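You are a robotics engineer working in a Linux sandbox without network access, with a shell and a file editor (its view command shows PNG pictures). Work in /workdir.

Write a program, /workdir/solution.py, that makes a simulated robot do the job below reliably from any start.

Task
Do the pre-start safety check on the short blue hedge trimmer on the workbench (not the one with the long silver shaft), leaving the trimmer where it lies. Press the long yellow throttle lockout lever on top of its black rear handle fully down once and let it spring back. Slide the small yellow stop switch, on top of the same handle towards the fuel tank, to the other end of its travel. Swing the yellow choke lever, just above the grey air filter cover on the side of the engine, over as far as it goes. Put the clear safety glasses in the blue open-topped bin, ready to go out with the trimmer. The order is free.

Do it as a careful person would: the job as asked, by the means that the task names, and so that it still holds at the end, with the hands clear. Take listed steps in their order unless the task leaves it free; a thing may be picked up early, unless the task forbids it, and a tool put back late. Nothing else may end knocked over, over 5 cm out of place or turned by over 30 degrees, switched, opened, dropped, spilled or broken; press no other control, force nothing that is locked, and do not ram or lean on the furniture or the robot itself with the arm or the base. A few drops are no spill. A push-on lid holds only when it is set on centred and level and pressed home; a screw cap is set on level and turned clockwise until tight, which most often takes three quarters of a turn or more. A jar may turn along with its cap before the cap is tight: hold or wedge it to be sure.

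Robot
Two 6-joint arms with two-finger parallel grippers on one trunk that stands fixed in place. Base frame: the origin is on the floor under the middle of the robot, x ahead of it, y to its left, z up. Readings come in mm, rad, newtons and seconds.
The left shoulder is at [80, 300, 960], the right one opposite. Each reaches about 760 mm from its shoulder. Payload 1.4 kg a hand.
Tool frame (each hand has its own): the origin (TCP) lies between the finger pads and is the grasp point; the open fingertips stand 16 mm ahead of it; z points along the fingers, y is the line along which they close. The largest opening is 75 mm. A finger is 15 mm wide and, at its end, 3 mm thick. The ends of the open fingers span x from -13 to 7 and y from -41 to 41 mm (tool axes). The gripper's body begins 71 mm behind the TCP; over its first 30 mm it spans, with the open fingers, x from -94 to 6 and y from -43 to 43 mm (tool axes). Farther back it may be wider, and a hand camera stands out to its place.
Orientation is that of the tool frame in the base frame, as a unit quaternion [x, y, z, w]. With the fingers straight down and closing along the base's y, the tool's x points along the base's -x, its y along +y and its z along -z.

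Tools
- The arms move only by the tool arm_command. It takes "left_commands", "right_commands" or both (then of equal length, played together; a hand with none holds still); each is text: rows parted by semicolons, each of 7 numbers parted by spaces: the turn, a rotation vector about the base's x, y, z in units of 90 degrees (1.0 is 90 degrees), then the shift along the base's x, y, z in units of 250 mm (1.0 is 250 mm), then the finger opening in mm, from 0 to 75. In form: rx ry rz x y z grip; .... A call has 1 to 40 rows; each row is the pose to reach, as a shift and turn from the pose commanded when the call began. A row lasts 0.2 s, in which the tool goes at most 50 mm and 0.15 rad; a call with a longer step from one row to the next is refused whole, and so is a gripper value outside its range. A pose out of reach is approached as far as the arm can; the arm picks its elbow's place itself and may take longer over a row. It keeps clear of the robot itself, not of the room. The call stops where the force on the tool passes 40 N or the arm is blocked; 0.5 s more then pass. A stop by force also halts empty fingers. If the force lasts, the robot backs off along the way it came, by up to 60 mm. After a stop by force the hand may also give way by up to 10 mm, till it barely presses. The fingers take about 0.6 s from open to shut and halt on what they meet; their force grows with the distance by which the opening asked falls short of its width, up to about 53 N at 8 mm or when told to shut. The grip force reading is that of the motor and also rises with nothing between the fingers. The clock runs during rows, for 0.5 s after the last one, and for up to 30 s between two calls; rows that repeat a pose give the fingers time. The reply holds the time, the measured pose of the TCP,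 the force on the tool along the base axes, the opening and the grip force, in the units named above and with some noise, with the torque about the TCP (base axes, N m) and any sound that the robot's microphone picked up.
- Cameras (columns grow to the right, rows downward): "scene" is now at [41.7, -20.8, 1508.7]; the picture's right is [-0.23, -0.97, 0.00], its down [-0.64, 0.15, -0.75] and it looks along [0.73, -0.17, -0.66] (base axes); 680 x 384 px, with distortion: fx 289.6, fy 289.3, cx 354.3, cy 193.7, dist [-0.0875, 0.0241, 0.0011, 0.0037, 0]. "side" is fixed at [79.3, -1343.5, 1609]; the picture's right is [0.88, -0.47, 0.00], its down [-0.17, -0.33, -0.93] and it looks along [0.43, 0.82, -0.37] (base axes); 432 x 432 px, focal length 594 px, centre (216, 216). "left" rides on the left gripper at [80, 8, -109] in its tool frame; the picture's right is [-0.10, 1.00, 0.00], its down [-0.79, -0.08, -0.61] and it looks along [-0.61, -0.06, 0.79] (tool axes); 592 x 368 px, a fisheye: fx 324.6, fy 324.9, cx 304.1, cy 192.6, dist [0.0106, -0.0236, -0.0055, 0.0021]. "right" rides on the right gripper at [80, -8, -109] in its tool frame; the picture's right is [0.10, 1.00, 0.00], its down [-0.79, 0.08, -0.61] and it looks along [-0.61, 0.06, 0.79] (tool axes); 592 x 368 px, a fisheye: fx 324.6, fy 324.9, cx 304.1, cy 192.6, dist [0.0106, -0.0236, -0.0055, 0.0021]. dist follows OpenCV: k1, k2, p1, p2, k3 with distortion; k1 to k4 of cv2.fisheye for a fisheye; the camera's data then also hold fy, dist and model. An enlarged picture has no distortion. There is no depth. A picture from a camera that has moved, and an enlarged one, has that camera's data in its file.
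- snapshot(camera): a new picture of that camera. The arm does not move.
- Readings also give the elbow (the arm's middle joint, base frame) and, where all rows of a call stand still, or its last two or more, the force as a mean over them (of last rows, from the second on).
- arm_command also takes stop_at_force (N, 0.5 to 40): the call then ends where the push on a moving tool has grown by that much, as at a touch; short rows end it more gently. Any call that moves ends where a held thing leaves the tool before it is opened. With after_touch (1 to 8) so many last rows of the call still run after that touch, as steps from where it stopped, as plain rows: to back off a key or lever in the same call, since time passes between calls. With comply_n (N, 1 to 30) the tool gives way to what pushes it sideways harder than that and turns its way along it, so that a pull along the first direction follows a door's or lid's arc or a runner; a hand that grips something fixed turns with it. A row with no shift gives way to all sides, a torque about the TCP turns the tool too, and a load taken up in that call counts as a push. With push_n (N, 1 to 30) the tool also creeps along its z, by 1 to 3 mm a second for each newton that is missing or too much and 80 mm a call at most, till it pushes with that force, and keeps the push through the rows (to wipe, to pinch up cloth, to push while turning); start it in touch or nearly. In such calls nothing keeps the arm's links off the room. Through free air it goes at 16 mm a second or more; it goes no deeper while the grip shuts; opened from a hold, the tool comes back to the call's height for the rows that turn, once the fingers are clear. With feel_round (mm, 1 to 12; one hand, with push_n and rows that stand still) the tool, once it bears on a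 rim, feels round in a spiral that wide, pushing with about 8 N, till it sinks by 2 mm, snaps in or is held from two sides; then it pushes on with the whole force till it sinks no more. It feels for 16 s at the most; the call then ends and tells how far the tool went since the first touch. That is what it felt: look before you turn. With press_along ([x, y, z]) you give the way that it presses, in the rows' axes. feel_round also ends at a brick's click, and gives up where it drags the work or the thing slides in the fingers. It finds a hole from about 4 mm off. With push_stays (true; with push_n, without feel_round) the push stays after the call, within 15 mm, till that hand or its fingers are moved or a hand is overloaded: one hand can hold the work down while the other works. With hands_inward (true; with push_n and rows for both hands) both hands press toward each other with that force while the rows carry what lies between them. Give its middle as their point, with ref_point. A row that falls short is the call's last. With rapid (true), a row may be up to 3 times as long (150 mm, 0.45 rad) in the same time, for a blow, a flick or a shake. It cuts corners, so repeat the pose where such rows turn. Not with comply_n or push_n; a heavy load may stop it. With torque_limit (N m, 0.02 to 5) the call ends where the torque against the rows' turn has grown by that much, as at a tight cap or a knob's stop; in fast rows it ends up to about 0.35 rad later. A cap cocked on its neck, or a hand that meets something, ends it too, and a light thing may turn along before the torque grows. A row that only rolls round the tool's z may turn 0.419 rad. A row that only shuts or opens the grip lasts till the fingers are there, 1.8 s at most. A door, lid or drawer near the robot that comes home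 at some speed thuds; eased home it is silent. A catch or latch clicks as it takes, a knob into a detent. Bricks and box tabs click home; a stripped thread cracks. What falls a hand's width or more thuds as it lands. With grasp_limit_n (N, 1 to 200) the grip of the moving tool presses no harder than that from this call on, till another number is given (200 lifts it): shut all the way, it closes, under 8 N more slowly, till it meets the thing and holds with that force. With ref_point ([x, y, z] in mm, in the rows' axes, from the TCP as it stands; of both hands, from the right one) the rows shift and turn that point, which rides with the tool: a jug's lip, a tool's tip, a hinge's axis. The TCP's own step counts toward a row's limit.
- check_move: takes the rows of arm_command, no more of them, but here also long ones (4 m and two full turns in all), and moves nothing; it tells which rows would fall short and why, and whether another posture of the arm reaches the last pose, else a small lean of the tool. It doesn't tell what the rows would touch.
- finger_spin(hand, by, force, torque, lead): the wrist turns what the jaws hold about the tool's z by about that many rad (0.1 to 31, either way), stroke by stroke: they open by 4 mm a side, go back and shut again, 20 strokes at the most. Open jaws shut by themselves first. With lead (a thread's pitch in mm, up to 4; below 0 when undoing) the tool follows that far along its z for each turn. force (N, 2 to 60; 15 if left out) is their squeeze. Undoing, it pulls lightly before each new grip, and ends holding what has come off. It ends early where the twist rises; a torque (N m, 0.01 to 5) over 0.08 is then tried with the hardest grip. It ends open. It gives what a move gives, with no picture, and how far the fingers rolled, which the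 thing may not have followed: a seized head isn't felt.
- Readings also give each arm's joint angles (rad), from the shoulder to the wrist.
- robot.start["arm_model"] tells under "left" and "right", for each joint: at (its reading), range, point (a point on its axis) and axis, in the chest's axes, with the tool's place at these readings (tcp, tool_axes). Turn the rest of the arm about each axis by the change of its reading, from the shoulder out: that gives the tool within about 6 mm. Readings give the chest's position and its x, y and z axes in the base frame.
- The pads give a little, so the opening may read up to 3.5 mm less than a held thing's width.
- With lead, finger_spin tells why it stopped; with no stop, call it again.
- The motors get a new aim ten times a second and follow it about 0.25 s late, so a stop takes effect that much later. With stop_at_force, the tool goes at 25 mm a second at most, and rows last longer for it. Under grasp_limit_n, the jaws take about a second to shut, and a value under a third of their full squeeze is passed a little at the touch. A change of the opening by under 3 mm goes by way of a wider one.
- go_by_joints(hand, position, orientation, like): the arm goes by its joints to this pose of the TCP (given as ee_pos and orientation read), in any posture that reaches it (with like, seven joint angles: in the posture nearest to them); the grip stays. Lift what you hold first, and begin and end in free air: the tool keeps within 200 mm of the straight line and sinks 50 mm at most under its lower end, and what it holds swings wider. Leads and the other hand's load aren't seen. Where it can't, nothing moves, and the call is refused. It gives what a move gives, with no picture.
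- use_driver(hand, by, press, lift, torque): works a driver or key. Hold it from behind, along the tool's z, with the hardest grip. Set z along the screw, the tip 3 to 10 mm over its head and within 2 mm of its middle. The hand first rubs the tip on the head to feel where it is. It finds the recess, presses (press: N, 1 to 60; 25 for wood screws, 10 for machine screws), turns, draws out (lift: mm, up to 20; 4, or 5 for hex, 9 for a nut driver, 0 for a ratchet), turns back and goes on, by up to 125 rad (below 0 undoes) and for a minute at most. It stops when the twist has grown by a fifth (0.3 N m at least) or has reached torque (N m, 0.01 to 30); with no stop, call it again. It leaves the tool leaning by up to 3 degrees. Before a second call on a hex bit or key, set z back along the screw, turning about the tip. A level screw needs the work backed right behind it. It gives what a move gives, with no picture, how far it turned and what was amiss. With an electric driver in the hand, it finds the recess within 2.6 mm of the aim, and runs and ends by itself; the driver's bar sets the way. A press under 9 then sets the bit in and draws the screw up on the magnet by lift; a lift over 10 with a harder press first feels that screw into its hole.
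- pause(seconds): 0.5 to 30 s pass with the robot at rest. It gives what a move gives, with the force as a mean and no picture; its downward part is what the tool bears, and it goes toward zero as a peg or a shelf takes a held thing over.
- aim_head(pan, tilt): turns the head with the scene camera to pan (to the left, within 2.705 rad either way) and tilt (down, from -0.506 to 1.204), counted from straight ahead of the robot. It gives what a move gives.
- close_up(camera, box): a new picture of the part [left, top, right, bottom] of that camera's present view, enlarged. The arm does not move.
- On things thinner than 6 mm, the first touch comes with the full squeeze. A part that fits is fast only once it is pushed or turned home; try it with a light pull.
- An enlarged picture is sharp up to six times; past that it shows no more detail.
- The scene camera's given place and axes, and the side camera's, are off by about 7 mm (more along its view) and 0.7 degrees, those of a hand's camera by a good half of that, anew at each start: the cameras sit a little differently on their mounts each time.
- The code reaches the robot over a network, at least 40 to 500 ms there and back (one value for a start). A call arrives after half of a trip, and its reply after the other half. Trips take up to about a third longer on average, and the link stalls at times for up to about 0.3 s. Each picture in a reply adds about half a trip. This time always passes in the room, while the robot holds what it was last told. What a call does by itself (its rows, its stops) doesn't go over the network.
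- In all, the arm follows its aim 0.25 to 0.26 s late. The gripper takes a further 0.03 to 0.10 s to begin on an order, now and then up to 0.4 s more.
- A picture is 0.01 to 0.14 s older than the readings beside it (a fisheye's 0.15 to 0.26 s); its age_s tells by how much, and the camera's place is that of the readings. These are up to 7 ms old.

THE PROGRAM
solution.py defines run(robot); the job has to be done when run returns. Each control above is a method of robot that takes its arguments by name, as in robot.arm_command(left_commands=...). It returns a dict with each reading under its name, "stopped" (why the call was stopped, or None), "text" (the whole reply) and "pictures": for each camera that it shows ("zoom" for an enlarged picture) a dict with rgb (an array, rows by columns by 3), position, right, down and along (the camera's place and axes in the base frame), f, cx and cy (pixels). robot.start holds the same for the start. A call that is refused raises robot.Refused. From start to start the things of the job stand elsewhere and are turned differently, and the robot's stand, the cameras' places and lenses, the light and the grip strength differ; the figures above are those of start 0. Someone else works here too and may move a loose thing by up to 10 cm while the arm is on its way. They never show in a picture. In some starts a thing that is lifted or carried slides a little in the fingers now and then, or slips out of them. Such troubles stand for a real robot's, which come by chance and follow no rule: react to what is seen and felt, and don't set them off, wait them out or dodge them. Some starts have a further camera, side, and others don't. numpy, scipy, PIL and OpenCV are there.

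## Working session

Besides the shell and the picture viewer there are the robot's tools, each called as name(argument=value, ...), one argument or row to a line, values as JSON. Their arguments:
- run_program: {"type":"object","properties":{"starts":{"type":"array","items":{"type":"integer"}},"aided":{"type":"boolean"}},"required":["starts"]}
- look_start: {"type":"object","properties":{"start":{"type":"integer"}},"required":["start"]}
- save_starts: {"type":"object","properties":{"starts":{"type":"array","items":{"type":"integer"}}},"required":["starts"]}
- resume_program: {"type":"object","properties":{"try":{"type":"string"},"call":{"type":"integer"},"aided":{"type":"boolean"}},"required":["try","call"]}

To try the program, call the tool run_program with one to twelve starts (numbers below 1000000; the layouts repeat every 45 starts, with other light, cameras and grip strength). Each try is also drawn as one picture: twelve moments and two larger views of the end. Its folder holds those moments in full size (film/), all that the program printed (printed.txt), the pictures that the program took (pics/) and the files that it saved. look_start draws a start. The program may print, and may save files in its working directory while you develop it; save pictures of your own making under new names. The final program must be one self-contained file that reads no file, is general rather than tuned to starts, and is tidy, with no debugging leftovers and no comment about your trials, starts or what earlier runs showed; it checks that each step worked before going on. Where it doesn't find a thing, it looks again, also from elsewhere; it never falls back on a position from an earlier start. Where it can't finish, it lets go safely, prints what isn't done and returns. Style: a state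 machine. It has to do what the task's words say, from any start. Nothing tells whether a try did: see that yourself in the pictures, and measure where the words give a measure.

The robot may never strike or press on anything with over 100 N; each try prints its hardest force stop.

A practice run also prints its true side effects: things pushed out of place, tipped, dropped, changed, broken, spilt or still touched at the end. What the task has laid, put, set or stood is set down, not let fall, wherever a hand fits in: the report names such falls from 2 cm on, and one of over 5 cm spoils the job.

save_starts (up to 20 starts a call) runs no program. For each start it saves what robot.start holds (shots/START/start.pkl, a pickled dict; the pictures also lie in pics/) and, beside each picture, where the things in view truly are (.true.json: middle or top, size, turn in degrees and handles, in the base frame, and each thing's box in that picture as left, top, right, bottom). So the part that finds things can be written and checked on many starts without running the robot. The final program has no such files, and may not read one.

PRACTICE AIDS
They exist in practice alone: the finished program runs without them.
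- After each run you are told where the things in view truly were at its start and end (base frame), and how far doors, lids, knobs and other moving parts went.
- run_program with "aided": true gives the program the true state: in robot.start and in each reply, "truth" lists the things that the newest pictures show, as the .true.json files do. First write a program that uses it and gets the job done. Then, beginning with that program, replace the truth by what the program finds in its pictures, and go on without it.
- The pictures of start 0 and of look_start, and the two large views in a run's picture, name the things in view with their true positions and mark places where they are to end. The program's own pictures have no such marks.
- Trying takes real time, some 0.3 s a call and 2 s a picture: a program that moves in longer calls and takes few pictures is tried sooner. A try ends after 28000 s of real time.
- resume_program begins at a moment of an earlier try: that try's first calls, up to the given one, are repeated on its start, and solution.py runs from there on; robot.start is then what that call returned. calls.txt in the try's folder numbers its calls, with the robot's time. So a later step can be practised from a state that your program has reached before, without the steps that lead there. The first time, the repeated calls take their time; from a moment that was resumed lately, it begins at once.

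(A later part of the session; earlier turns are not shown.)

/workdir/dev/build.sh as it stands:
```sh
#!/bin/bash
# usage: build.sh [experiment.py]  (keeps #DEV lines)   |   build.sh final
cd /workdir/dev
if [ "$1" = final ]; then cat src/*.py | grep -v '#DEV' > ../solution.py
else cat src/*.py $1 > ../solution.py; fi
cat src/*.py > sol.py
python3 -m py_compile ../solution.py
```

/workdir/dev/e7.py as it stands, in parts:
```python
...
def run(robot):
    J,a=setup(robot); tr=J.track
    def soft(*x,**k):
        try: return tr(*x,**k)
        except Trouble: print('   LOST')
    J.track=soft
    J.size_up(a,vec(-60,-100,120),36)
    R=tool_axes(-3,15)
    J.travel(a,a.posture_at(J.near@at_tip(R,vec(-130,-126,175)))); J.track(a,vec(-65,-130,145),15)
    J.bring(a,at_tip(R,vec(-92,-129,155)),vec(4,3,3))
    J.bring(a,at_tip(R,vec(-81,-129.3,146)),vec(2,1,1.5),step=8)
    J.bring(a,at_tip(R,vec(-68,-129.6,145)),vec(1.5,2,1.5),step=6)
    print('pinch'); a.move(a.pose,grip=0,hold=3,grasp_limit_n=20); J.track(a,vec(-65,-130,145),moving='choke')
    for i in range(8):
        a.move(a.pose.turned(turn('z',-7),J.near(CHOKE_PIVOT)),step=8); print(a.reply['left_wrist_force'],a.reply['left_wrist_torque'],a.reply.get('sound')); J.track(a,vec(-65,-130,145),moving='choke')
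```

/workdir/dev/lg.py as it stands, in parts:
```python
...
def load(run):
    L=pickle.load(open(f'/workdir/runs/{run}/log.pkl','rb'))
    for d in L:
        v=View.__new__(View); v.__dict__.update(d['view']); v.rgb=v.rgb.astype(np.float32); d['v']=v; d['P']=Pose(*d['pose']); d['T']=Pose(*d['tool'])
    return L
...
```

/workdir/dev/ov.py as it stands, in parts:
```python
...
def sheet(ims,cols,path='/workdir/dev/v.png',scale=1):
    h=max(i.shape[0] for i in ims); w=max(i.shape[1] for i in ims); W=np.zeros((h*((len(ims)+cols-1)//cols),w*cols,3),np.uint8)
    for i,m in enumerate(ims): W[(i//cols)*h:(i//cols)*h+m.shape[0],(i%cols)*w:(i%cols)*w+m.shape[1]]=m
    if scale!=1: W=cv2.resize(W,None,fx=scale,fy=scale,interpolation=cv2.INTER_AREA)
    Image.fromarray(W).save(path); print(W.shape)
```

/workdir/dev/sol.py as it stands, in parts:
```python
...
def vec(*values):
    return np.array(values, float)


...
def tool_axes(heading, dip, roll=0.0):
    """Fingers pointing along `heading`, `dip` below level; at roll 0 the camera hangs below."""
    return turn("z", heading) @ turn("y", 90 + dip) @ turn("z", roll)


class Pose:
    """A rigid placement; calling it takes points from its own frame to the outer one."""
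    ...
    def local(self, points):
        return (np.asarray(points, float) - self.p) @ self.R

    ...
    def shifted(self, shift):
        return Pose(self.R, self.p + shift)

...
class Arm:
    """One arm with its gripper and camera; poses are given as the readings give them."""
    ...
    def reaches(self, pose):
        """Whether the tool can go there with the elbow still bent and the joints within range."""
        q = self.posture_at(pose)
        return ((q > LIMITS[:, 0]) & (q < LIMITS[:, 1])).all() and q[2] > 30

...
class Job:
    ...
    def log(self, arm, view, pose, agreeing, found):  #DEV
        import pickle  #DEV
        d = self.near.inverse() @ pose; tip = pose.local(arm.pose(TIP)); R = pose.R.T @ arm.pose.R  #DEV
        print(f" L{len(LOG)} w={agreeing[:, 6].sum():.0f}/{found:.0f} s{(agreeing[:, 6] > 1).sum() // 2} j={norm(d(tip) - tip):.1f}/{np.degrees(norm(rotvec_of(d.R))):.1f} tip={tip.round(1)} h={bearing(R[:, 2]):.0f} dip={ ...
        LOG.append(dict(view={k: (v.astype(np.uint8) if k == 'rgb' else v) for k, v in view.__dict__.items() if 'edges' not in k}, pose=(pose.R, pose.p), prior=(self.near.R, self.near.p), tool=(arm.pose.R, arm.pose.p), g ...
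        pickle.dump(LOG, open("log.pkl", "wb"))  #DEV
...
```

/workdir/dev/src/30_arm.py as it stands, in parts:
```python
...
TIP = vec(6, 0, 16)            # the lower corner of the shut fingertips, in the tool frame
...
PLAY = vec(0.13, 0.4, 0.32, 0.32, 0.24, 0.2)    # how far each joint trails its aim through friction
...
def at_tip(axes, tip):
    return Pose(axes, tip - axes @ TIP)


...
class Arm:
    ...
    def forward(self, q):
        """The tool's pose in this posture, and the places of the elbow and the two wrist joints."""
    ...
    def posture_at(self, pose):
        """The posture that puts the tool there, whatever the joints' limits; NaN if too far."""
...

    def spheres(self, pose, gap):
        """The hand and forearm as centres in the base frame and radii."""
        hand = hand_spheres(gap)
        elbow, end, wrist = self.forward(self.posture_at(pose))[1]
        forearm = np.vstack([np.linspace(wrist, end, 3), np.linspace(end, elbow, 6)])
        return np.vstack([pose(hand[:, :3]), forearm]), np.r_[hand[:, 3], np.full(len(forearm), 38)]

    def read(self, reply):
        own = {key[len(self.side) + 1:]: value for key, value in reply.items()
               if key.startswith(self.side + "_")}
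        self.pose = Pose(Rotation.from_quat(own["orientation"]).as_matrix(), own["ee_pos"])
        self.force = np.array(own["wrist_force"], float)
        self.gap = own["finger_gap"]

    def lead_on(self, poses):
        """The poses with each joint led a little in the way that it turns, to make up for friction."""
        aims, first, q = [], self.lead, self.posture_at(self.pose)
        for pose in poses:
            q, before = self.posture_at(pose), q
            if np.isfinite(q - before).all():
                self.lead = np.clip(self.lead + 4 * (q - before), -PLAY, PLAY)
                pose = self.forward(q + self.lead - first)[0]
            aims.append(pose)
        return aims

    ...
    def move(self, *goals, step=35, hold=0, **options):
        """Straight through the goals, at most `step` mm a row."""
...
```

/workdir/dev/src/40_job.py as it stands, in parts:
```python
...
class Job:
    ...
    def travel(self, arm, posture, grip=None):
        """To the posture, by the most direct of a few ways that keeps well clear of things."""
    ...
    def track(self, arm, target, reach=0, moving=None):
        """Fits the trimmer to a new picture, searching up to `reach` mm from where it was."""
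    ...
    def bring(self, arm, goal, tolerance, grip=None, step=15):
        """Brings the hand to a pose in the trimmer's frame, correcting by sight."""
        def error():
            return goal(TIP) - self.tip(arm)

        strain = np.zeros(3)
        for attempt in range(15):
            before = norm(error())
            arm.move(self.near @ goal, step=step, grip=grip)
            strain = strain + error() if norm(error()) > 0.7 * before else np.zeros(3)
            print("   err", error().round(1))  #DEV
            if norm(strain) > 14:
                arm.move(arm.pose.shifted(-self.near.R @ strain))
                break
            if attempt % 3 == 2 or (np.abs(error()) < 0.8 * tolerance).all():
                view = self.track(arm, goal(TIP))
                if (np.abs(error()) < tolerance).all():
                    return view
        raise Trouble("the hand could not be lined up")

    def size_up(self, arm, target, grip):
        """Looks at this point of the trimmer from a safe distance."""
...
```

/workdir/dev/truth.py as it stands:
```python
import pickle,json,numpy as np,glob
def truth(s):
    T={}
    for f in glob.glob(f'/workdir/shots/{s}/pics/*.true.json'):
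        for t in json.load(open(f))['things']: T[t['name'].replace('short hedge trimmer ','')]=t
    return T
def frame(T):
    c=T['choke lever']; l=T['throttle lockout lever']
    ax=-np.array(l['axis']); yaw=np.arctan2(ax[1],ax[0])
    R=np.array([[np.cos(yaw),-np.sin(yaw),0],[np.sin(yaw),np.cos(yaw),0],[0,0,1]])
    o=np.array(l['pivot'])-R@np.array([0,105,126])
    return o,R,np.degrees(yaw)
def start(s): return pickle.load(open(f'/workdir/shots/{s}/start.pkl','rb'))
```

View /workdir/dev/v.png

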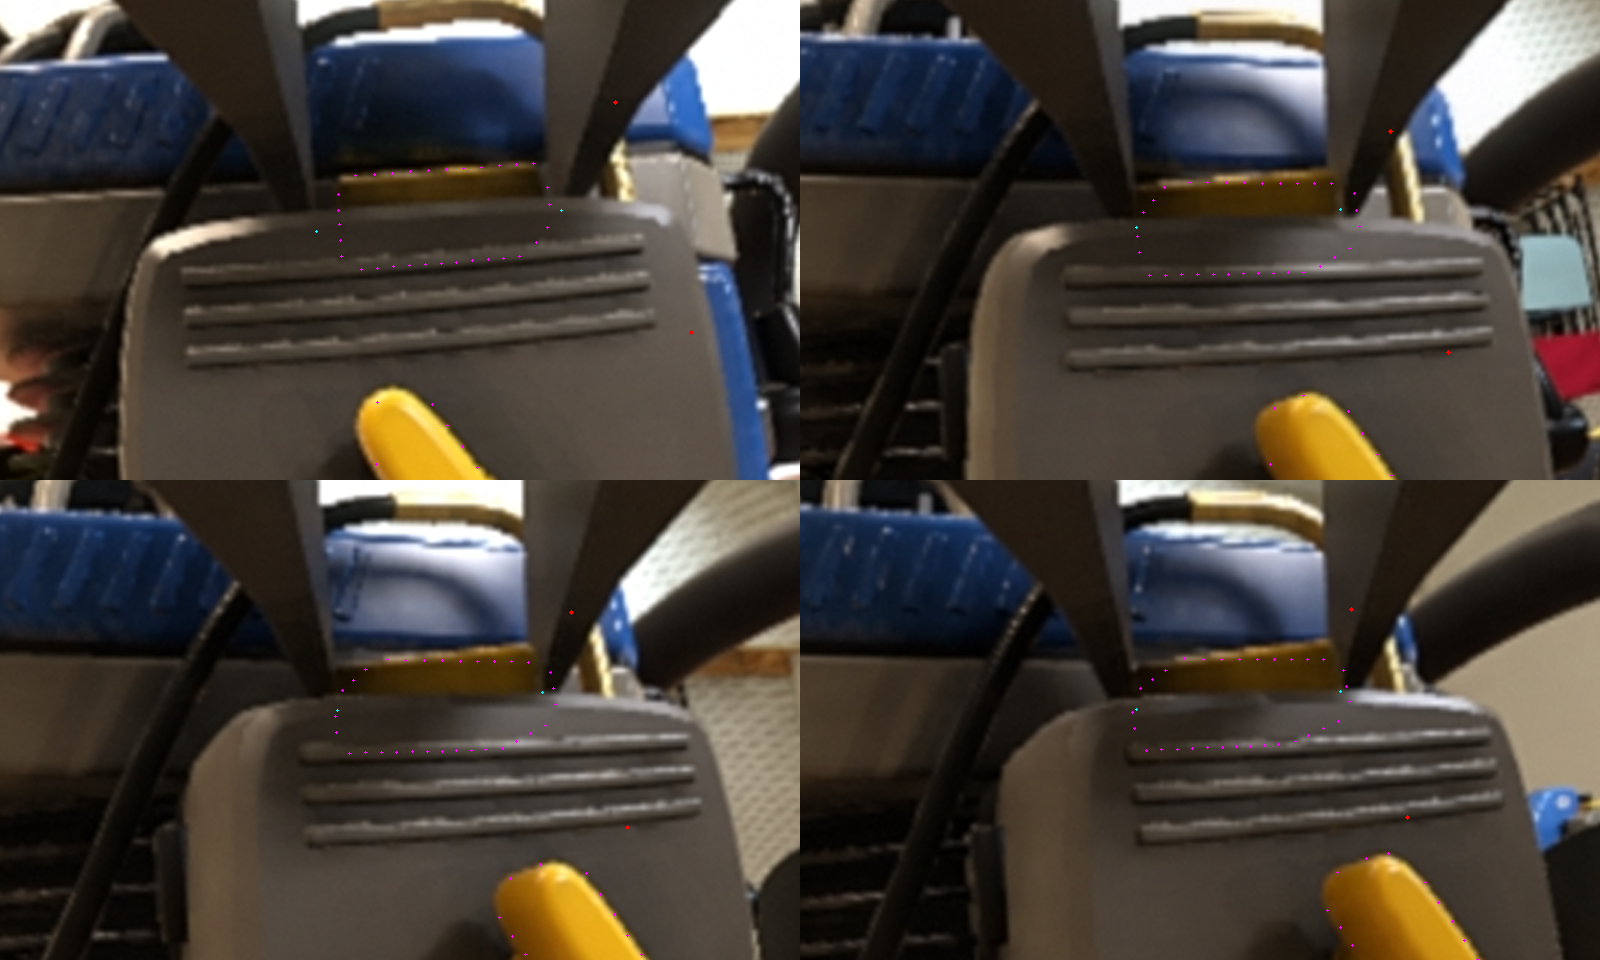

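```bash
cd /workdir/dev && python3 - <<'E'
s=open('src/30_arm.py').read()
s=s.replace('''                self.lead = np.clip(self.lead + 4 * (q - before), -PLAY, PLAY)
''','''                play = PLAY + vec(0, 0.6, 0, 0, 0, 0) * max(0, np.sin(np.radians(q[1])))
                self.lead = np.clip(self.lead + 3 * (q - before), -play, play)
''')
s=s.replace('''    def spheres(self, pose, gap):''','''    def pointing_at(self, point):
        """The pose that brings the fingertips nearest to the point by the wrist alone."""
        q, wrist = self.posture_at(self.pose), np.eye(6)[3:5]
        slope = np.stack([self.forward(q + e)[0](TIP) - self.pose(TIP) for e in wrist], 1)
        return self.forward(q + np.linalg.lstsq(slope, point - self.pose(TIP), rcond=None)[0] @ wrist)[0]

    def spheres(self, pose, gap):''')
open('src/30_arm.py','w').write(s)
s=open('src/40_job.py').read()
s=s.replace('''            arm.move(self.near @ goal, step=step, grip=grip)
            strain''','''            pose = arm.pointing_at(self.near(goal(TIP)))
            if attempt == 0 or (np.abs(self.near.local(pose(TIP)) - goal(TIP)) > 0.8 * tolerance).any():
                pose = self.near @ goal
                print("   full", end="")  #DEV
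            arm.move(pose, step=step, grip=grip)
            strain''')
open('src/40_job.py','w').write(s)
s=open('e7.py').read()
a=s.index("    J.size_up(a,vec(-60,-100,120),36)")
s=s[:a]+'''    J.size_up(a,vec(-60,-100,120),75)
    R=tool_axes(-3,15)
    def at(p): return at_tip(R,vec(*p)+R[:,1]*np.sign(R[1,1])*37.5)
    J.travel(a,a.posture_at(J.near@at((-135,-144,172)))); J.track(a,vec(-65,-130,145),15)
    J.bring(a,at((-97,-146,154)),vec(6,3,3))
    J.bring(a,at((-82,-147.3,146.5)),vec(3.5,1,1.5),step=8)
    J.bring(a,at((-66.5,-147.6,145.5)),vec(2.5,2,2),step=6)
    print('push')
    for d in [(0,5,0)]*3+[(-3,2,0)]*7+[(0,5,0)]*2:
        a.move(a.pose.shifted(J.near.R@d),step=4); print(a.reply['left_wrist_force'],a.reply['left_wrist_torque']); J.track(a,vec(-65,-130,145),moving='choke')
'''
open('e7.py','w').write(s)
E
./build.sh e7.py
```

```text
(no output)
```

run_program(
  starts=[2],
  aided=true,
)

```text
start 2: the program ran to its end; ended at 45 s after 41 calls; force stops 0; side effects: trimmer lockout was not taken as far as it goes; trimmer choke was not taken as far as it goes; picture: runs/022_start2/film.png
truly, at the start (base frame, mm): short hedge trimmer throttle lockout lever middle [690.0, 310.0, 1046.0], turned to -0.0 degrees (shut 0.0, open 9.0); short hedge trimmer stop switch middle [690.0, 251.0, 1065.0], slid to -0.0 (shut 0.0, open 11.0); short hedge trimmer choke lever middle [628.0, 39.0, 1065.0], turned to 0.0 degrees (shut 0.0, open 45.0); safety glasses middle [541.0, -123.0, 941.0], turned 93.0 degrees; parts bin middle [599.0, -405.0, 982.0], turned -40.0 degrees; safety glasses left temple middle [510.0, -130.0, 947.0], turned to -0.0 degrees (shut 0.0, open 88.0); safety glasses right temple middle [517.0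, -120.0, 947.0], turned to -0.0 degrees (shut 0.0, open 88.0); short hedge trimmer throttle trigger middle [690.0, 272.0, 1012.0], turned to -0.0 degrees (shut 0.0, open 22.0); short hedge trimmer primer bulb middle [632.0, 98.0, 995.0], slid to -0.0 (shut 0.0, open 6.0); short hedge trimmer filter cover knob middle [586.0, 45.0, 1023.0], turned to 0.0 degrees (shut 0.0, open 90.0); short hedge trimmer air filter cover middle [601.0, 45.0, 1024.0], turned to 0.0 degrees (shut 0.0, open 100.0); short hedge trimmer fuel cap middle [690.0, 170.0, 1062.0], turned -90.0 degrees; short hedge trimmer starter handle middle [645.0, 135.0, 1123.0], slid to -0.0 (shut 0.0, open 450.0); short hedge trimmer spark plug boot middle [655.0, -30.0, 1036.0], turned to -0.0 degrees (shut 0.0, open 38.0); short hedge trimmer middle [692.0, 126.0, 1024.0], turned -90.0 degrees
truly, at the end (base frame, mm): short hedge trimmer throttle lockout lever middle [690.0, 310.0, 1046.0], turned to -0.0 degrees (shut 0.0, open 9.0); short hedge trimmer stop switch middle [690.0, 251.0, 1065.0], slid to -0.0 (shut 0.0, open 11.0); short hedge trimmer choke lever middle [625.0, 41.0, 1065.0], turned to 14.1 degrees (shut 0.0, open 45.0); safety glasses middle [541.0, -123.0, 941.0], turned 93.0 degrees; parts bin middle [599.0, -405.0, 982.0], turned -40.0 degrees; short hedge trimmer air filter cover middle [601.0, 45.0, 1024.0], turned to 0.0 degrees (shut 0.0, open 100.0); short hedge trimmer filter cover knob middle [586.0, 45.0, 1023.0], turned to 0.0 degrees (shut 0.0, open 90.0); short hedge trimmer starter handle middle [645.0, 135.0, 1123.0], slid to -0.0 (shut 0.0, open 450.0); short hedge trimmer primer bulb middle [632.0, 98.0, 995.0], slid to -0.0 (shut 0.0, open 6.0); short hedge trimmer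 middle [692.0, 126.0, 1024.0], turned -90.0 degrees; short hedge trimmer fuel cap middle [690.0, 170.0, 1062.0], turned -90.0 degrees; short hedge trimmer spark plug boot middle [655.0, -30.0, 1036.0], turned to -0.0 degrees (shut 0.0, open 38.0); short hedge trimmer throttle trigger middle [690.0, 272.0, 1012.0], turned to -0.0 degrees (shut 0.0, open 22.0); safety glasses left temple middle [510.0, -130.0, 947.0], turned to -0.0 degrees (shut 0.0, open 88.0); safety glasses right temple middle [517.0, -120.0, 947.0], turned to -0.0 degrees (shut 0.0, open 88.0)
truly, parts that move: short hedge trimmer throttle lockout lever turns from 0 (shut) to 9 (open) degrees: -0 at the start, -0 to -0 on the way, -0 at the end; short hedge trimmer stop switch slides from 0 (shut) to 11 (open) mm: -0 at the start, -0 to -0 on the way, -0 at the end; short hedge trimmer choke lever turns from 0 (shut) to 45 (open) degrees: 0 at the start, 0 to 14.1 on the way, 14.1 at the end; safety glasses left temple turns from 0 (shut) to 88 (open) degrees: -0 at the start, -0 to -0 on the way, -0 at the end; safety glasses right temple turns from 0 (shut) to 88 (open) degrees: -0 at the start, -0 to -0 on the way, -0 at the end; short hedge trimmer throttle trigger turns from 0 (shut) to 22 (open) degrees: -0 at the start, -0 to -0 on the way, -0 at the end; short hedge trimmer primer bulb slides from 0 (shut) to 6 (open) mm: -0 at the start, -0 to -0 on the way, -0 at the end; short hedge trimmer filter cover knob turns from 0 (shut) to 90 (open) degrees: 0 at the start, 0 to 0 on the way, 0 at the end
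shift left [-2.1  3.5  3.6]
 L0 w=88/99 s5 j=14.0/3.5 tip=[-222.7  -40.3  215. ] h=-21 dip=39 gap=74.8 -0.0 -0.0 0.0
 L1 w=72/78 s3 j=6.4/1.2 tip=[-139.5 -108.5  175.2] h=-4 dip=16 gap=74.8 -0.0 -0.0 0.0
   full   err [0.1 0.1 3.7]
   err [-2.4  0.3 -1.5]
 L2 w=60/72 s3 j=3.7/0.6 tip=[ -94.2 -112.2  154.9] h=-3 dip=14 gap=74.8 -0.0 -0.0 0.0
   err [-0.5 -0.6  1.5]
 L3 w=63/71 s3 j=0.4/0.1 tip=[ -94.4 -107.7  152.6] h=-2 dip=14 gap=74.8 -0.0 -0.0 0.0
   full   err [ 0.5  0.2 -0.2]
 L4 w=56/58 s3 j=0.7/0.2 tip=[ -80.8 -110.6  146.2] h=-3 dip=15 gap=74.8 -0.0 -0.0 0.0
   full   err [1.3 0.8 0.8]
 L5 w=40/46 s1 j=0.6/0.1 tip=[ -65.7 -111.6  144.8] h=-3 dip=15 gap=74.8 -0.0 -0.0 0.0
push
[10.5, -6.7, 2.8] [0.02, 0.06, 0.11]
 L6 w=38/42 s2 j=0.6/0.2 tip=[ -64.1 -107.9  144.8] h=-3 dip=15 gap=74.8 -0.0 -0.0 0.5
[5.8, -4.7, 1.4] [0.05, 0.07, 0.08]
 L7 w=32/37 s1 j=0.9/0.1 tip=[ -64.7 -107.7  144.3] h=-4 dip=15 gap=74.8 -0.0 -0.0 2.5
[1.7, -3.2, 0.2] [-0.03, 0.01, 0.02]
 L8 w=30/34 s0 j=0.5/0.2 tip=[ -65.  -107.5  144.2] h=-5 dip=15 gap=74.8 -0.0 -0.0 5.1
[5.4, -4.8, 1.3] [0.04, 0.06, 0.06]
 L9 w=39/42 s1 j=0.4/0.1 tip=[ -68.5 -107.   145.8] h=-5 dip=15 gap=74.8 -0.0 -0.0 5.9
[5.6, -5.8, 1.7] [0.06, 0.05, 0.04]
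 L10 w=36/42 s1 j=0.2/0.1 tip=[ -70.9 -106.7  145.3] h=-5 dip=15 gap=74.8 -0.0 -0.0 6.0
[4.8, -5.5, 1.0] [0.04, 0.08, 0.06]
 L11 w=44/48 s2 j=0.7/0.2 tip=[ -74.7 -105.   146.3] h=-6 dip=15 gap=74.8 -0.0 -0.0 9.8
[5.1, -5.2, 2.4] [0.02, 0.05, 0.0]
 L12 w=44/50 s2 j=0.4/0.2 tip=[ -78.2 -103.7  146. ] h=-6 dip=15 gap=74.8 -0.0 -0.0 12.8
[5.5, -3.6, 1.5] [-0.04, 0.02, -0.07]
 L13 w=54/60 s3 j=1.2/0.3 tip=[-77.6 -90.3 146.7] h=-4 dip=15 gap=74.8 -0.0 -0.0 14.1
[4.4, -3.1, 0.9] [-0.04, 0.05, -0.03]
 L14 w=60/67 s4 j=0.2/0.5 tip=[-81.  -87.6 145.2] h=-4 dip=15 gap=74.8 -0.0 -0.0 14.1
[7.1, -4.2, 1.2] [-0.03, 0.07, -0.01]
 L15 w=58/66 s4 j=0.1/0.1 tip=[-84.1 -85.3 144.9] h=-4 dip=15 gap=74.8 -0.0 -0.0 14.1
[3.4, -1.9, 1.4] [-0.03, 0.0, 0.01]
 L16 w=62/68 s4 j=0.6/0.2 tip=[-83.6 -79.3 145.3] h=-3 dip=15 gap=74.8 -0.0 -0.0 14.1
[4.1, -1.2, 1.4] [0.01, 0.06, 0.07]
 L17 w=62/70 s4 j=0.6/0.2 tip=[-83.3 -73.4 145.3] h=-3 dip=15 gap=74.8 -0.0 -0.0 14.1
```

```bash
cd /workdir/dev && sed -n 14,22p ../runs/022_start2/calls.txt; cat > e10.py <<'E'

def run(robot):
    J=Job(robot); a=J.arms['left']; a.camera_shift=vec(-2.1,3.5,3.6); a.grip=75
    J.near=Pose(NEAR[0],NEAR[1]); tr=J.track
    def soft(*x,**k):
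        try: return tr(*x,**k)
        except Trouble: print('   LOST')
    J.track=soft
    for d in [(0,18,0),(0,14,0)]+[(-3,2,0)]*8:
        a.move(a.pose.shifted(J.near.R@d),step=4); print(a.reply['left_wrist_force'],a.reply['left_wrist_torque']); J.track(a,vec(-65,-130,145),moving='choke')
E
python3 -c "
import pickle
L=pickle.load(open('../runs/022_start2/log.pkl','rb')); print('NEAR=',(L[5]['pose'][0].tolist(),L[5]['pose'][1].tolist()))" >> e10.py; ./build.sh e10.py
```

```text
14 21.0 s arm_command
15 21.4 s snapshot
16 23.1 s arm_command
17 23.4 s snapshot
18 24.9 s arm_command
19 25.2 s snapshot
20 26.9 s arm_command
21 27.2 s snapshot
22 28.7 s arm_command
```

resume_program(
  try="022_start2",
  call=16,
  aided=true,
)

```text
start 2: the program ran to its end; ended at 41 s after 20 calls; force stops 0; side effects: trimmer lockout was not taken as far as it goes; picture: runs/023_start2/film.png
truly, at the start (base frame, mm): short hedge trimmer throttle lockout lever middle [690.0, 310.0, 1046.0], turned to -0.0 degrees (shut 0.0, open 9.0); short hedge trimmer stop switch middle [690.0, 251.0, 1065.0], slid to -0.0 (shut 0.0, open 11.0); short hedge trimmer choke lever middle [628.0, 39.0, 1065.0], turned to 0.0 degrees (shut 0.0, open 45.0); safety glasses middle [541.0, -123.0, 941.0], turned 93.0 degrees; parts bin middle [599.0, -405.0, 982.0], turned -40.0 degrees; safety glasses left temple middle [510.0, -130.0, 947.0], turned to -0.0 degrees (shut 0.0, open 88.0); safety glasses right temple middle [517.0, -120.0, 947.0], turned to -0.0 degrees (shut 0.0, open 88.0); short hedge trimmer throttle trigger middle [690.0, 272.0, 1012.0], turned to -0.0 degrees (shut 0.0, open 22.0); short hedge trimmer primer bulb middle [632.0, 98.0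, 995.0], slid to -0.0 (shut 0.0, open 6.0); short hedge trimmer filter cover knob middle [586.0, 45.0, 1023.0], turned to 0.0 degrees (shut 0.0, open 90.0); short hedge trimmer air filter cover middle [601.0, 45.0, 1024.0], turned to 0.0 degrees (shut 0.0, open 100.0); short hedge trimmer fuel cap middle [690.0, 170.0, 1062.0], turned -90.0 degrees; short hedge trimmer starter handle middle [645.0, 135.0, 1123.0], slid to -0.0 (shut 0.0, open 450.0); short hedge trimmer spark plug boot middle [655.0, -30.0, 1036.0], turned to -0.0 degrees (shut 0.0, open 38.0); short hedge trimmer middle [692.0, 126.0, 1024.0], turned -90.0 degrees
truly, at the end (base frame, mm): short hedge trimmer throttle lockout lever middle [690.0, 310.0, 1046.0], turned to -0.0 degrees (shut 0.0, open 9.0); short hedge trimmer stop switch middle [690.0, 251.0, 1065.0], slid to -0.0 (shut 0.0, open 11.0); short hedge trimmer choke lever middle [620.0, 46.0, 1065.0], turned to 45.0 degrees (shut 0.0, open 45.0); safety glasses middle [541.0, -123.0, 941.0], turned 93.0 degrees; parts bin middle [599.0, -405.0, 982.0], turned -40.0 degrees; short hedge trimmer filter cover knob middle [586.0, 45.0, 1023.0], turned to 0.0 degrees (shut 0.0, open 90.0); short hedge trimmer air filter cover middle [601.0, 45.0, 1024.0], turned to 0.2 degrees (shut 0.0, open 100.0); short hedge trimmer starter handle middle [645.0, 135.0, 1123.0], slid to -0.0 (shut 0.0, open 450.0); short hedge trimmer primer bulb middle [632.0, 98.0, 995.0], slid to -0.0 (shut 0.0, open 6.0); short hedge trimmer fuel cap middle [690.0, 170.0, 1062.0], turned -90.0 degrees; short hedge trimmer middle [692.0, 126.0, 1024.0], turned -90.0 degrees; short hedge trimmer spark plug boot middle [655.0, -30.0, 1036.0], turned to -0.0 degrees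 (shut 0.0, open 38.0); short hedge trimmer throttle trigger middle [690.0, 272.0, 1012.0], turned to -0.0 degrees (shut 0.0, open 22.0); safety glasses left temple middle [510.0, -130.0, 947.0], turned to -0.0 degrees (shut 0.0, open 88.0); safety glasses right temple middle [517.0, -120.0, 947.0], turned to -0.0 degrees (shut 0.0, open 88.0)
truly, parts that move: short hedge trimmer throttle lockout lever turns from 0 (shut) to 9 (open) degrees: -0 at the start, -0 to -0 on the way, -0 at the end; short hedge trimmer stop switch slides from 0 (shut) to 11 (open) mm: -0 at the start, -0 to -0 on the way, -0 at the end; short hedge trimmer choke lever turns from 0 (shut) to 45 (open) degrees: 0 at the start, 0 to 45 on the way, 45 at the end; safety glasses left temple turns from 0 (shut) to 88 (open) degrees: -0 at the start, -0 to -0 on the way, -0 at the end; safety glasses right temple turns from 0 (shut) to 88 (open) degrees: -0 at the start, -0 to -0 on the way, -0 at the end; short hedge trimmer throttle trigger turns from 0 (shut) to 22 (open) degrees: -0 at the start, -0 to -0 on the way, -0 at the end; short hedge trimmer primer bulb slides from 0 (shut) to 6 (open) mm: -0 at the start, -0 to -0 on the way, -0 at the end; short hedge trimmer filter cover knob turns from 0 (shut) to 90 (open) degrees: 0 at the start, 0 to 0 on the way, 0 at the end
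[6.7, -5.7, 1.8] [-0.01, 0.05, 0.07]
 L0 w=31/35 s0 j=1.6/0.2 tip=[ -63.6 -108.   142.9] h=-5 dip=15 gap=74.8 -0.0 -0.0 3.3
[4.7, -6.0, 0.7] [0.03, 0.07, 0.04]
 L1 w=30/32 s0 j=0.9/0.1 tip=[ -66.7 -106.9  141.9] h=-8 dip=15 gap=74.8 -0.0 -0.0 7.8
[4.3, -5.6, -0.1] [0.0, 0.03, -0.01]
 L2 w=31/32 s0 j=0.3/0.2 tip=[ -69.8 -106.   142.1] h=-8 dip=15 gap=74.8 -0.0 -0.0 12.4
[3.7, -5.9, 1.0] [0.0, 0.07, -0.01]
 L3 w=36/40 s1 j=0.8/0.4 tip=[ -73.3 -103.9  142.4] h=-8 dip=16 gap=74.8 -0.0 -0.0 17.6
[7.0, -7.1, 2.2] [0.0, 0.12, -0.02]
 L4 w=39/42 s1 j=0.2/0.1 tip=[ -76.7 -101.3  143. ] h=-8 dip=16 gap=74.8 -0.0 -0.0 25.6
[2.7, -7.0, 2.0] [-0.05, 0.04, -0.08]
 L5 w=40/45 s1 j=0.4/0.1 tip=[-79.2 -98.9 143.1] h=-8 dip=16 gap=74.8 -0.0 -0.0 32.4
[2.7, -5.1, 0.8] [-0.03, 0.05, -0.11]
 L6 w=48/54 s2 j=0.9/0.6 tip=[-81.9 -96.5 142.6] h=-8 dip=15 gap=74.8 -0.0 -0.0 36.5
[4.5, -6.2, 2.1] [-0.07, 0.06, -0.07]
 L7 w=54/61 s3 j=0.7/0.1 tip=[-84.2 -91.6 144.6] h=-7 dip=15 gap=74.8 -0.0 -0.0 45.0
[2.4, -5.6, 1.1] [-0.05, 0.06, -0.16]
 L8 w=60/66 s4 j=0.4/0.4 tip=[-87.  -88.5 144. ] h=-8 dip=15 gap=74.8 -0.0 -0.0 45.0
[5.5, -2.5, 2.0] [-0.06, 0.06, -0.04]
 L9 w=65/73 s4 j=3.2/0.5 tip=[-84.1 -65.1 141. ] h=-4 dip=16 gap=74.8 -0.0 -0.0 45.0
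```

```bash
cd /workdir/dev && cat > reach3.py <<'E'
from sol import *
import truth as tr
class Rb: pass
up=vec(0,.326,.946)
for s in range(45):
    T=tr.truth(s); st=tr.start(s); r=Rb(); r.start=st
    o,R,yaw=tr.frame(T); P=Pose(R,o); out=[]
    Rl=tool_axes(0,0,71); c=vec(3,151,133.3)-21.5*up
    G={'lever':Pose(Rl,c-Rl@[0,0,16]),'switch':at_tip(tool_axes(0,12,15),vec(3,71.5,139)),'choke':at_tip(tool_axes(3,15),vec(-68,-112,146))}
    for n,g in G.items():
        x=[]
        for side in('left','right'):
            a=Arm(r,side); q=a.posture_at(P@g); q2=a.posture_at(P@g.shifted([-70,0,20]))
            x.append(f"{side[0]}{q[2]:3.0f}/{q[3]:3.0f}/{q[4]:3.0f}{' ' if a.reaches(P@g) and a.reaches(P@g.shifted([-70,0,20])) else '!'}" if np.isfinite(q[2]) else ' '*13)
        out.append(' '.join(x))
    print(s,o[:2].round(),T['stop switch']['now'],T['choke lever']['now'],'|'.join(out))
E
python3 reach3.py
```

```text
0 [690.  54.] -0.0 0.0 l 96/-43/-18               |l 70/ -3/-21               |l 36/ 23/-44  r 80/  0/ 26 
1 [690. 140.] -0.0 0.0 l102/-46/ -7               |l 80/ -8/-12               |l 69/  6/-37  r 59/ 10/ 34 
2 [690. 170.] -0.0 0.0 l103/-46/ -4               |l 82/ -9/ -9               |l 76/  3/-34  r 47/ 15/ 37 
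3 [590. 201.] -0.0 0.0 l130/-55/  1               |l112/-16/ -6               |l105/ -3/-38  r 69/ 10/ 47 
4 [690. 210.] -0.0 0.0 l103/-46/  2               |l 84/ -9/ -4               |l 83/ -0/-30               
5 [590.  32.] -0.0 0.0 l121/-53/-25  r 61/-28/ 51 |l 97/-11/-29  r 51/  9/ 46 |l 65/ 15/-53  r107/ -5/ 31 
6 [690. 187.] -0.0 0.0 l103/-46/ -1               |l 83/ -9/ -7               |l 79/  2/-32  r 37/ 20/ 38 
7 [740.  69.] -0.0 0.0 l 80/-36/-14               |l 48/  5/-18               |              r 59/  8/ 25 
8 [590. 165.] -0.0 0.0 l130/-55/ -5               |l110/-16/-12               |l 99/ -1/-42  r 80/  5/ 44 
9 [690. 125.] -0.0 0.0 l101/-45/ -9               |l 79/ -7/-14               |l 65/  8/-38  r 63/  7/ 33 
10 [690. 145.] -0.0 0.0 l102/-46/ -7               |l 80/ -8/-11               |l 70/  6/-36  r 57/ 10/ 35 
11 [590. 122.] -0.0 0.0 l128/-55/-12               |l107/-15/-18               |l 90/  3/-46  r 91/  1/ 40 
12 [640.  -1.] -0.0 0.0 l104/-46/-26  r 56/-25/ 45 |l 78/ -5/-30  r 43/ 11/ 40 |l 22/ 33/-51! r101/ -6/ 23 
13 [690. 153.] -0.0 0.0 l102/-46/ -6               |l 81/ -8/-11               |l 72/  5/-35  r 54/ 12/ 35 
14 [590.  24.] -0.0 0.0 l120/-52/-26  r 65/-29/ 51 |l 96/-11/-30  r 55/  8/ 45 |l 62/ 17/-53  r108/ -5/ 30 
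15 [ 580. -537.] -0.0 0.0               r 98/-44/ 40 |              r 88/ -8/ 34 |              r119/ -8/ 11 
16 [540.  94.] -0.0 0.0 l138/-57/-19  r 47/-21/ 59 |l116/-15/-25  r 35/ 20/ 53 |l 93/  7/-53  r105/ -1/ 43 
17 [590. 106.] -0.0 0.0 l128/-55/-15               |l106/-14/-20               |l 87/  5/-47  r 94/ -1/ 39 
18 [627. 380.] -0.0 0.0 l110/-49/ 25               |l 96/-12/ 19               |l114/ -8/-10               
19 [540. 130.] -0.0 0.0 l141/-58/-13               |l119/-16/-19               |l101/  3/-50  r 98/  2/ 46 
20 [590.  37.] -0.0 0.0 l122/-53/-25  r 59/-27/ 51 |l 98/-12/-29  r 49/ 11/ 46 |l 67/ 14/-52  r106/ -5/ 32 
21 [590.  37.] -0.0 0.0 l122/-53/-25  r 59/-26/ 51 |l 98/-12/-29  r 48/ 11/ 46 |l 67/ 14/-52  r106/ -5/ 32 
22 [590.  63.] -0.0 0.0 l124/-54/-21  r 46/-20/ 53 |l101/-13/-25  r 30/ 20/ 48 |l 75/ 10/-51  r102/ -3/ 35 
23 [740. 158.] -0.0 0.0 l 86/-39/ -5               |l 61/ -1/ -9               |l 54/ 11/-32               Traceback (most recent call last):
  File "/workdir/dev/reach3.py", line 16, in <module>
    print(s,o[:2].round(),T['stop switch']['now'],T['choke lever']['now'],'|'.join(out))
                          ~^^^^^^^^^^^^^^^
KeyError: 'stop switch'
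```

```bash
cd /workdir/dev && sed -i "s/T\['stop switch'\]\['now'\]/T.get('stop switch',{}).get('now')/; s/range(45)/range(24,45)/" reach3.py && python3 reach3.py; python3 - <<'E'
import truth as tr, numpy as np
for s in range(45):
    T=tr.truth(s); g=T.get('safety glasses'); b=T.get('parts bin'); o,R,yaw=tr.frame(T)
    print(s,o[:2].round(),g and (g['centre'][:2],g['yaw']),b and (b['centre'][:2],b['yaw']))
E
```

```text
24 [690. 123.] None 0.0 l101/-45/ -9               |l 79/ -7/-14               |l 65/  8/-38  r 64/  7/ 33 
25 [549. 130.] -0.0 0.0 l139/-57/-12               |l117/-16/-19               |l 99/  3/-49  r 96/  2/ 45 
26 [590.  84.] -0.0 0.0 l126/-54/-18  r 26/-10/ 54!|l104/-14/-23               |l 81/  7/-49  r 98/ -2/ 37 
27 [590. 149.] -0.0 0.0 l130/-55/ -8               |l109/-15/-14               |l 96/  1/-43  r 84/  3/ 43 
28 [740. 197.] -0.0 0.0 l 86/-39/ -0               |l 63/ -2/ -5               |l 64/  6/-28               
29 [640. 217.] -0.0 0.0 l117/-51/  3               |l 99/-14/ -3               |l 97/ -3/-32  r 47/ 18/ 44 
30 [690. 241.] -0.0 0.0 l102/-46/  6               |l 84/-10/ -0               |l 88/ -2/-26               
31 [740.   3.] -0.0 0.0 l 72/-32/-21               |l 18/ 20/-24!              |              r 72/  2/ 18 
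32 [690. 227.] -0.0 0.0 l103/-46/  4               |l 84/-10/ -2               |l 86/ -1/-28               
33 [640. 204.] -0.0 0.0 l117/-51/  1               |l 99/-14/ -5               |l 95/ -3/-33  r 53/ 15/ 43 
34 [640.  33.] -0.0 0.0 l108/-48/-22  r 37/-16/ 47 |l 84/ -8/-26               |l 50/ 19/-49  r 96/ -4/ 27 
35 [590. 145.] -0.0 0.0 l129/-55/ -9               |l109/-15/-14               |l 95/  1/-44  r 85/  3/ 42 
36 [740. 198.] -0.0 0.0 l 86/-39/  0               |l 63/ -2/ -5               |l 64/  6/-28               
37 [590. 217.] -0.0 0.0 l130/-55/  3               |l112/-16/ -4               |l108/ -4/-36  r 63/ 13/ 48 
38 [525. 180.] -0.0 0.0 l146/-58/ -4               |l125/-16/-11               |l112/  0/-47  r 87/  7/ 51 
39 [640. 217.] -0.0 0.0 l117/-51/  3               |l 99/-14/ -3               |l 97/ -3/-32  r 47/ 18/ 44 
40 [590. 218.] -0.0 0.0 l130/-55/  3               |l112/-16/ -4               |l108/ -4/-36  r 63/ 13/ 48 
41 [540. 203.] -0.0 0.0 l142/-58/  1               |l123/-16/ -7               |l114/ -2/-42  r 79/ 10/ 51 
42 [590.  66.] -0.0 0.0 l124/-54/-21  r 44/-19/ 53 |l102/-13/-25  r 27/ 22/ 48!|l 76/ 10/-50  r101/ -3/ 35 
43 [690. 161.] -0.0 0.0 l103/-46/ -5               |l 81/ -9/-10               |l 74/  4/-35  r 51/ 13/ 36 
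44 [733. 180.] None 0.0 l 89/-40/ -2               |l 66/ -3/ -7               |l 63/  7/-30               
0 [690.  54.] ([502.0, -185.0], 76.0) ([656.0, -563.0], -96.0)
1 [690. 140.] ([547.0, -215.0], -177.0) ([610.0, -404.0], 38.0)
2 [690. 170.] ([541.0, -123.0], 93.0) ([599.0, -405.0], -40.0)
3 [590. 201.] ([431.0, -153.0], 175.0) ([494.0, -311.0], -108.0)
4 [690. 210.] ([528.0, -68.0], -103.0) ([614.0, -343.0], 124.0)
5 [590.  32.] ([410.0, -226.0], -67.0) ([545.0, -572.0], -12.0)
6 [690. 187.] ([515.0, -66.0], -65.0) ([646.0, -426.0], 63.0)
7 [740.  69.] ([588.0, -116.0], 86.0) ([626.0, -400.0], -49.0)
8 [590. 165.] ([412.0, -128.0], 61.0) ([621.0, -302.0], 151.0)
9 [690. 125.] ([498.0, -90.0], 74.0) ([673.0, -403.0], -71.0)
10 [690. 145.] ([567.0, -247.0], -171.0) ([699.0, -420.0], -110.0)
11 [590. 122.] ([460.0, -188.0], -90.0) ([519.0, -402.0], -92.0)
12 [640.  -1.] ([502.0, -357.0], 174.0) ([548.0, -526.0], 180.0)
13 [690. 153.] ([561.0, -157.0], -90.0) ([598.0, -358.0], 114.0)
14 [590.  24.] ([389.0, -211.0], -91.0) ([489.0, -496.0], -113.0)
15 [ 580. -537.] ([300.0, -580.0], 23.0) ([167.0, -877.0], 112.0)
16 [540.  94.] ([411.0, -216.0], -90.0) ([533.0, -445.0], -116.0)
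17 [590. 106.] ([431.0, -154.0], 89.0) ([542.0, -413.0], -99.0)
18 [627. 380.] ([498.0, 70.0], -90.0) ([638.0, -194.0], -146.0)
19 [540. 130.] ([384.0, -192.0], 83.0) ([554.0, -453.0], 168.0)
20 [590.  37.] ([418.0, -156.0], -69.0) ([545.0, -547.0], 158.0)
21 [590.  37.] ([428.0, -244.0], -92.0) ([480.0, -533.0], -166.0)
22 [590.  63.] ([461.0, -247.0], -90.0) ([471.0, -534.0], -43.0)
23 [740. 158.] ([552.0, -105.0], 73.0) ([773.0, -396.0], 109.0)
24 [690. 123.] ([494.0, -108.0], -97.0) ([714.0, -461.0], -15.0)
25 [549. 130.] ([420.0, -180.0], -90.0) ([617.0, -391.0], 39.0)
26 [590.  84.] ([413.0, -95.0], 59.0) ([576.0, -458.0], -84.0)
27 [590. 149.] ([413.0, -141.0], -73.0) ([525.0, -398.0], -94.0)
28 [740. 197.] ([566.0, -120.0], -116.0) ([727.0, -383.0], 157.0)
29 [640. 217.] ([486.0, -69.0], -96.0) ([609.0, -337.0], 46.0)
30 [690. 241.] ([513.0, -75.0], 61.0) ([703.0, -361.0], -156.0)
31 [740.   3.] ([557.0, -389.0], -103.0) ([734.0, -474.0], -173.0)
32 [690. 227.] ([512.0, -67.0], 121.0) ([668.0, -340.0], 61.0)
33 [640. 204.] ([463.0, -117.0], -113.0) ([607.0, -318.0], 95.0)
34 [640.  33.] ([457.0, -208.0], 86.0) ([559.0, -546.0], -138.0)
35 [590. 145.] ([426.0, -73.0], -110.0) ([587.0, -408.0], 154.0)
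36 [740. 198.] ([549.0, 10.0], 103.0) ([751.0, -378.0], -146.0)
37 [590. 217.] ([429.0, -16.0], -80.0) ([525.0, -313.0], 53.0)
38 [525. 180.] ([435.0, -178.0], -5.0) ([535.0, -354.0], 88.0)
39 [640. 217.] ([511.0, -93.0], -90.0) ([603.0, -340.0], 52.0)
40 [590. 218.] ([564.0, -145.0], -179.0) ([579.0, -320.0], -60.0)
41 [540. 203.] ([349.0, -97.0], 92.0) ([569.0, -373.0], 50.0)
42 [590.  66.] ([427.0, -208.0], -96.0) ([487.0, -484.0], -115.0)
43 [690. 161.] ([513.0, -92.0], 112.0) ([668.0, -405.0], -42.0)
44 [733. 180.] ([711.0, -202.0], -169.0) ([716.0, -388.0], 6.0)
```

```bash
cd /workdir/dev && python3 - <<'E'
from ov import *
import pickle
ims=[]
for r in ['011_start2','011_start5','011_start40','011_start18','012_start12','012_start31','012_start36']:
    S=pickle.load(open(f'../runs/{r}/S.pkl','rb'))
    for s in S:
        if s['kind'] in('glasses',) or (s['kind']=='bin' and r in('011_start2','011_start18')): ims.append(np.asarray(s['pic']['rgb'],np.uint8))
sheet(ims,3)
E
```

```text
(1155, 2040, 3)
```

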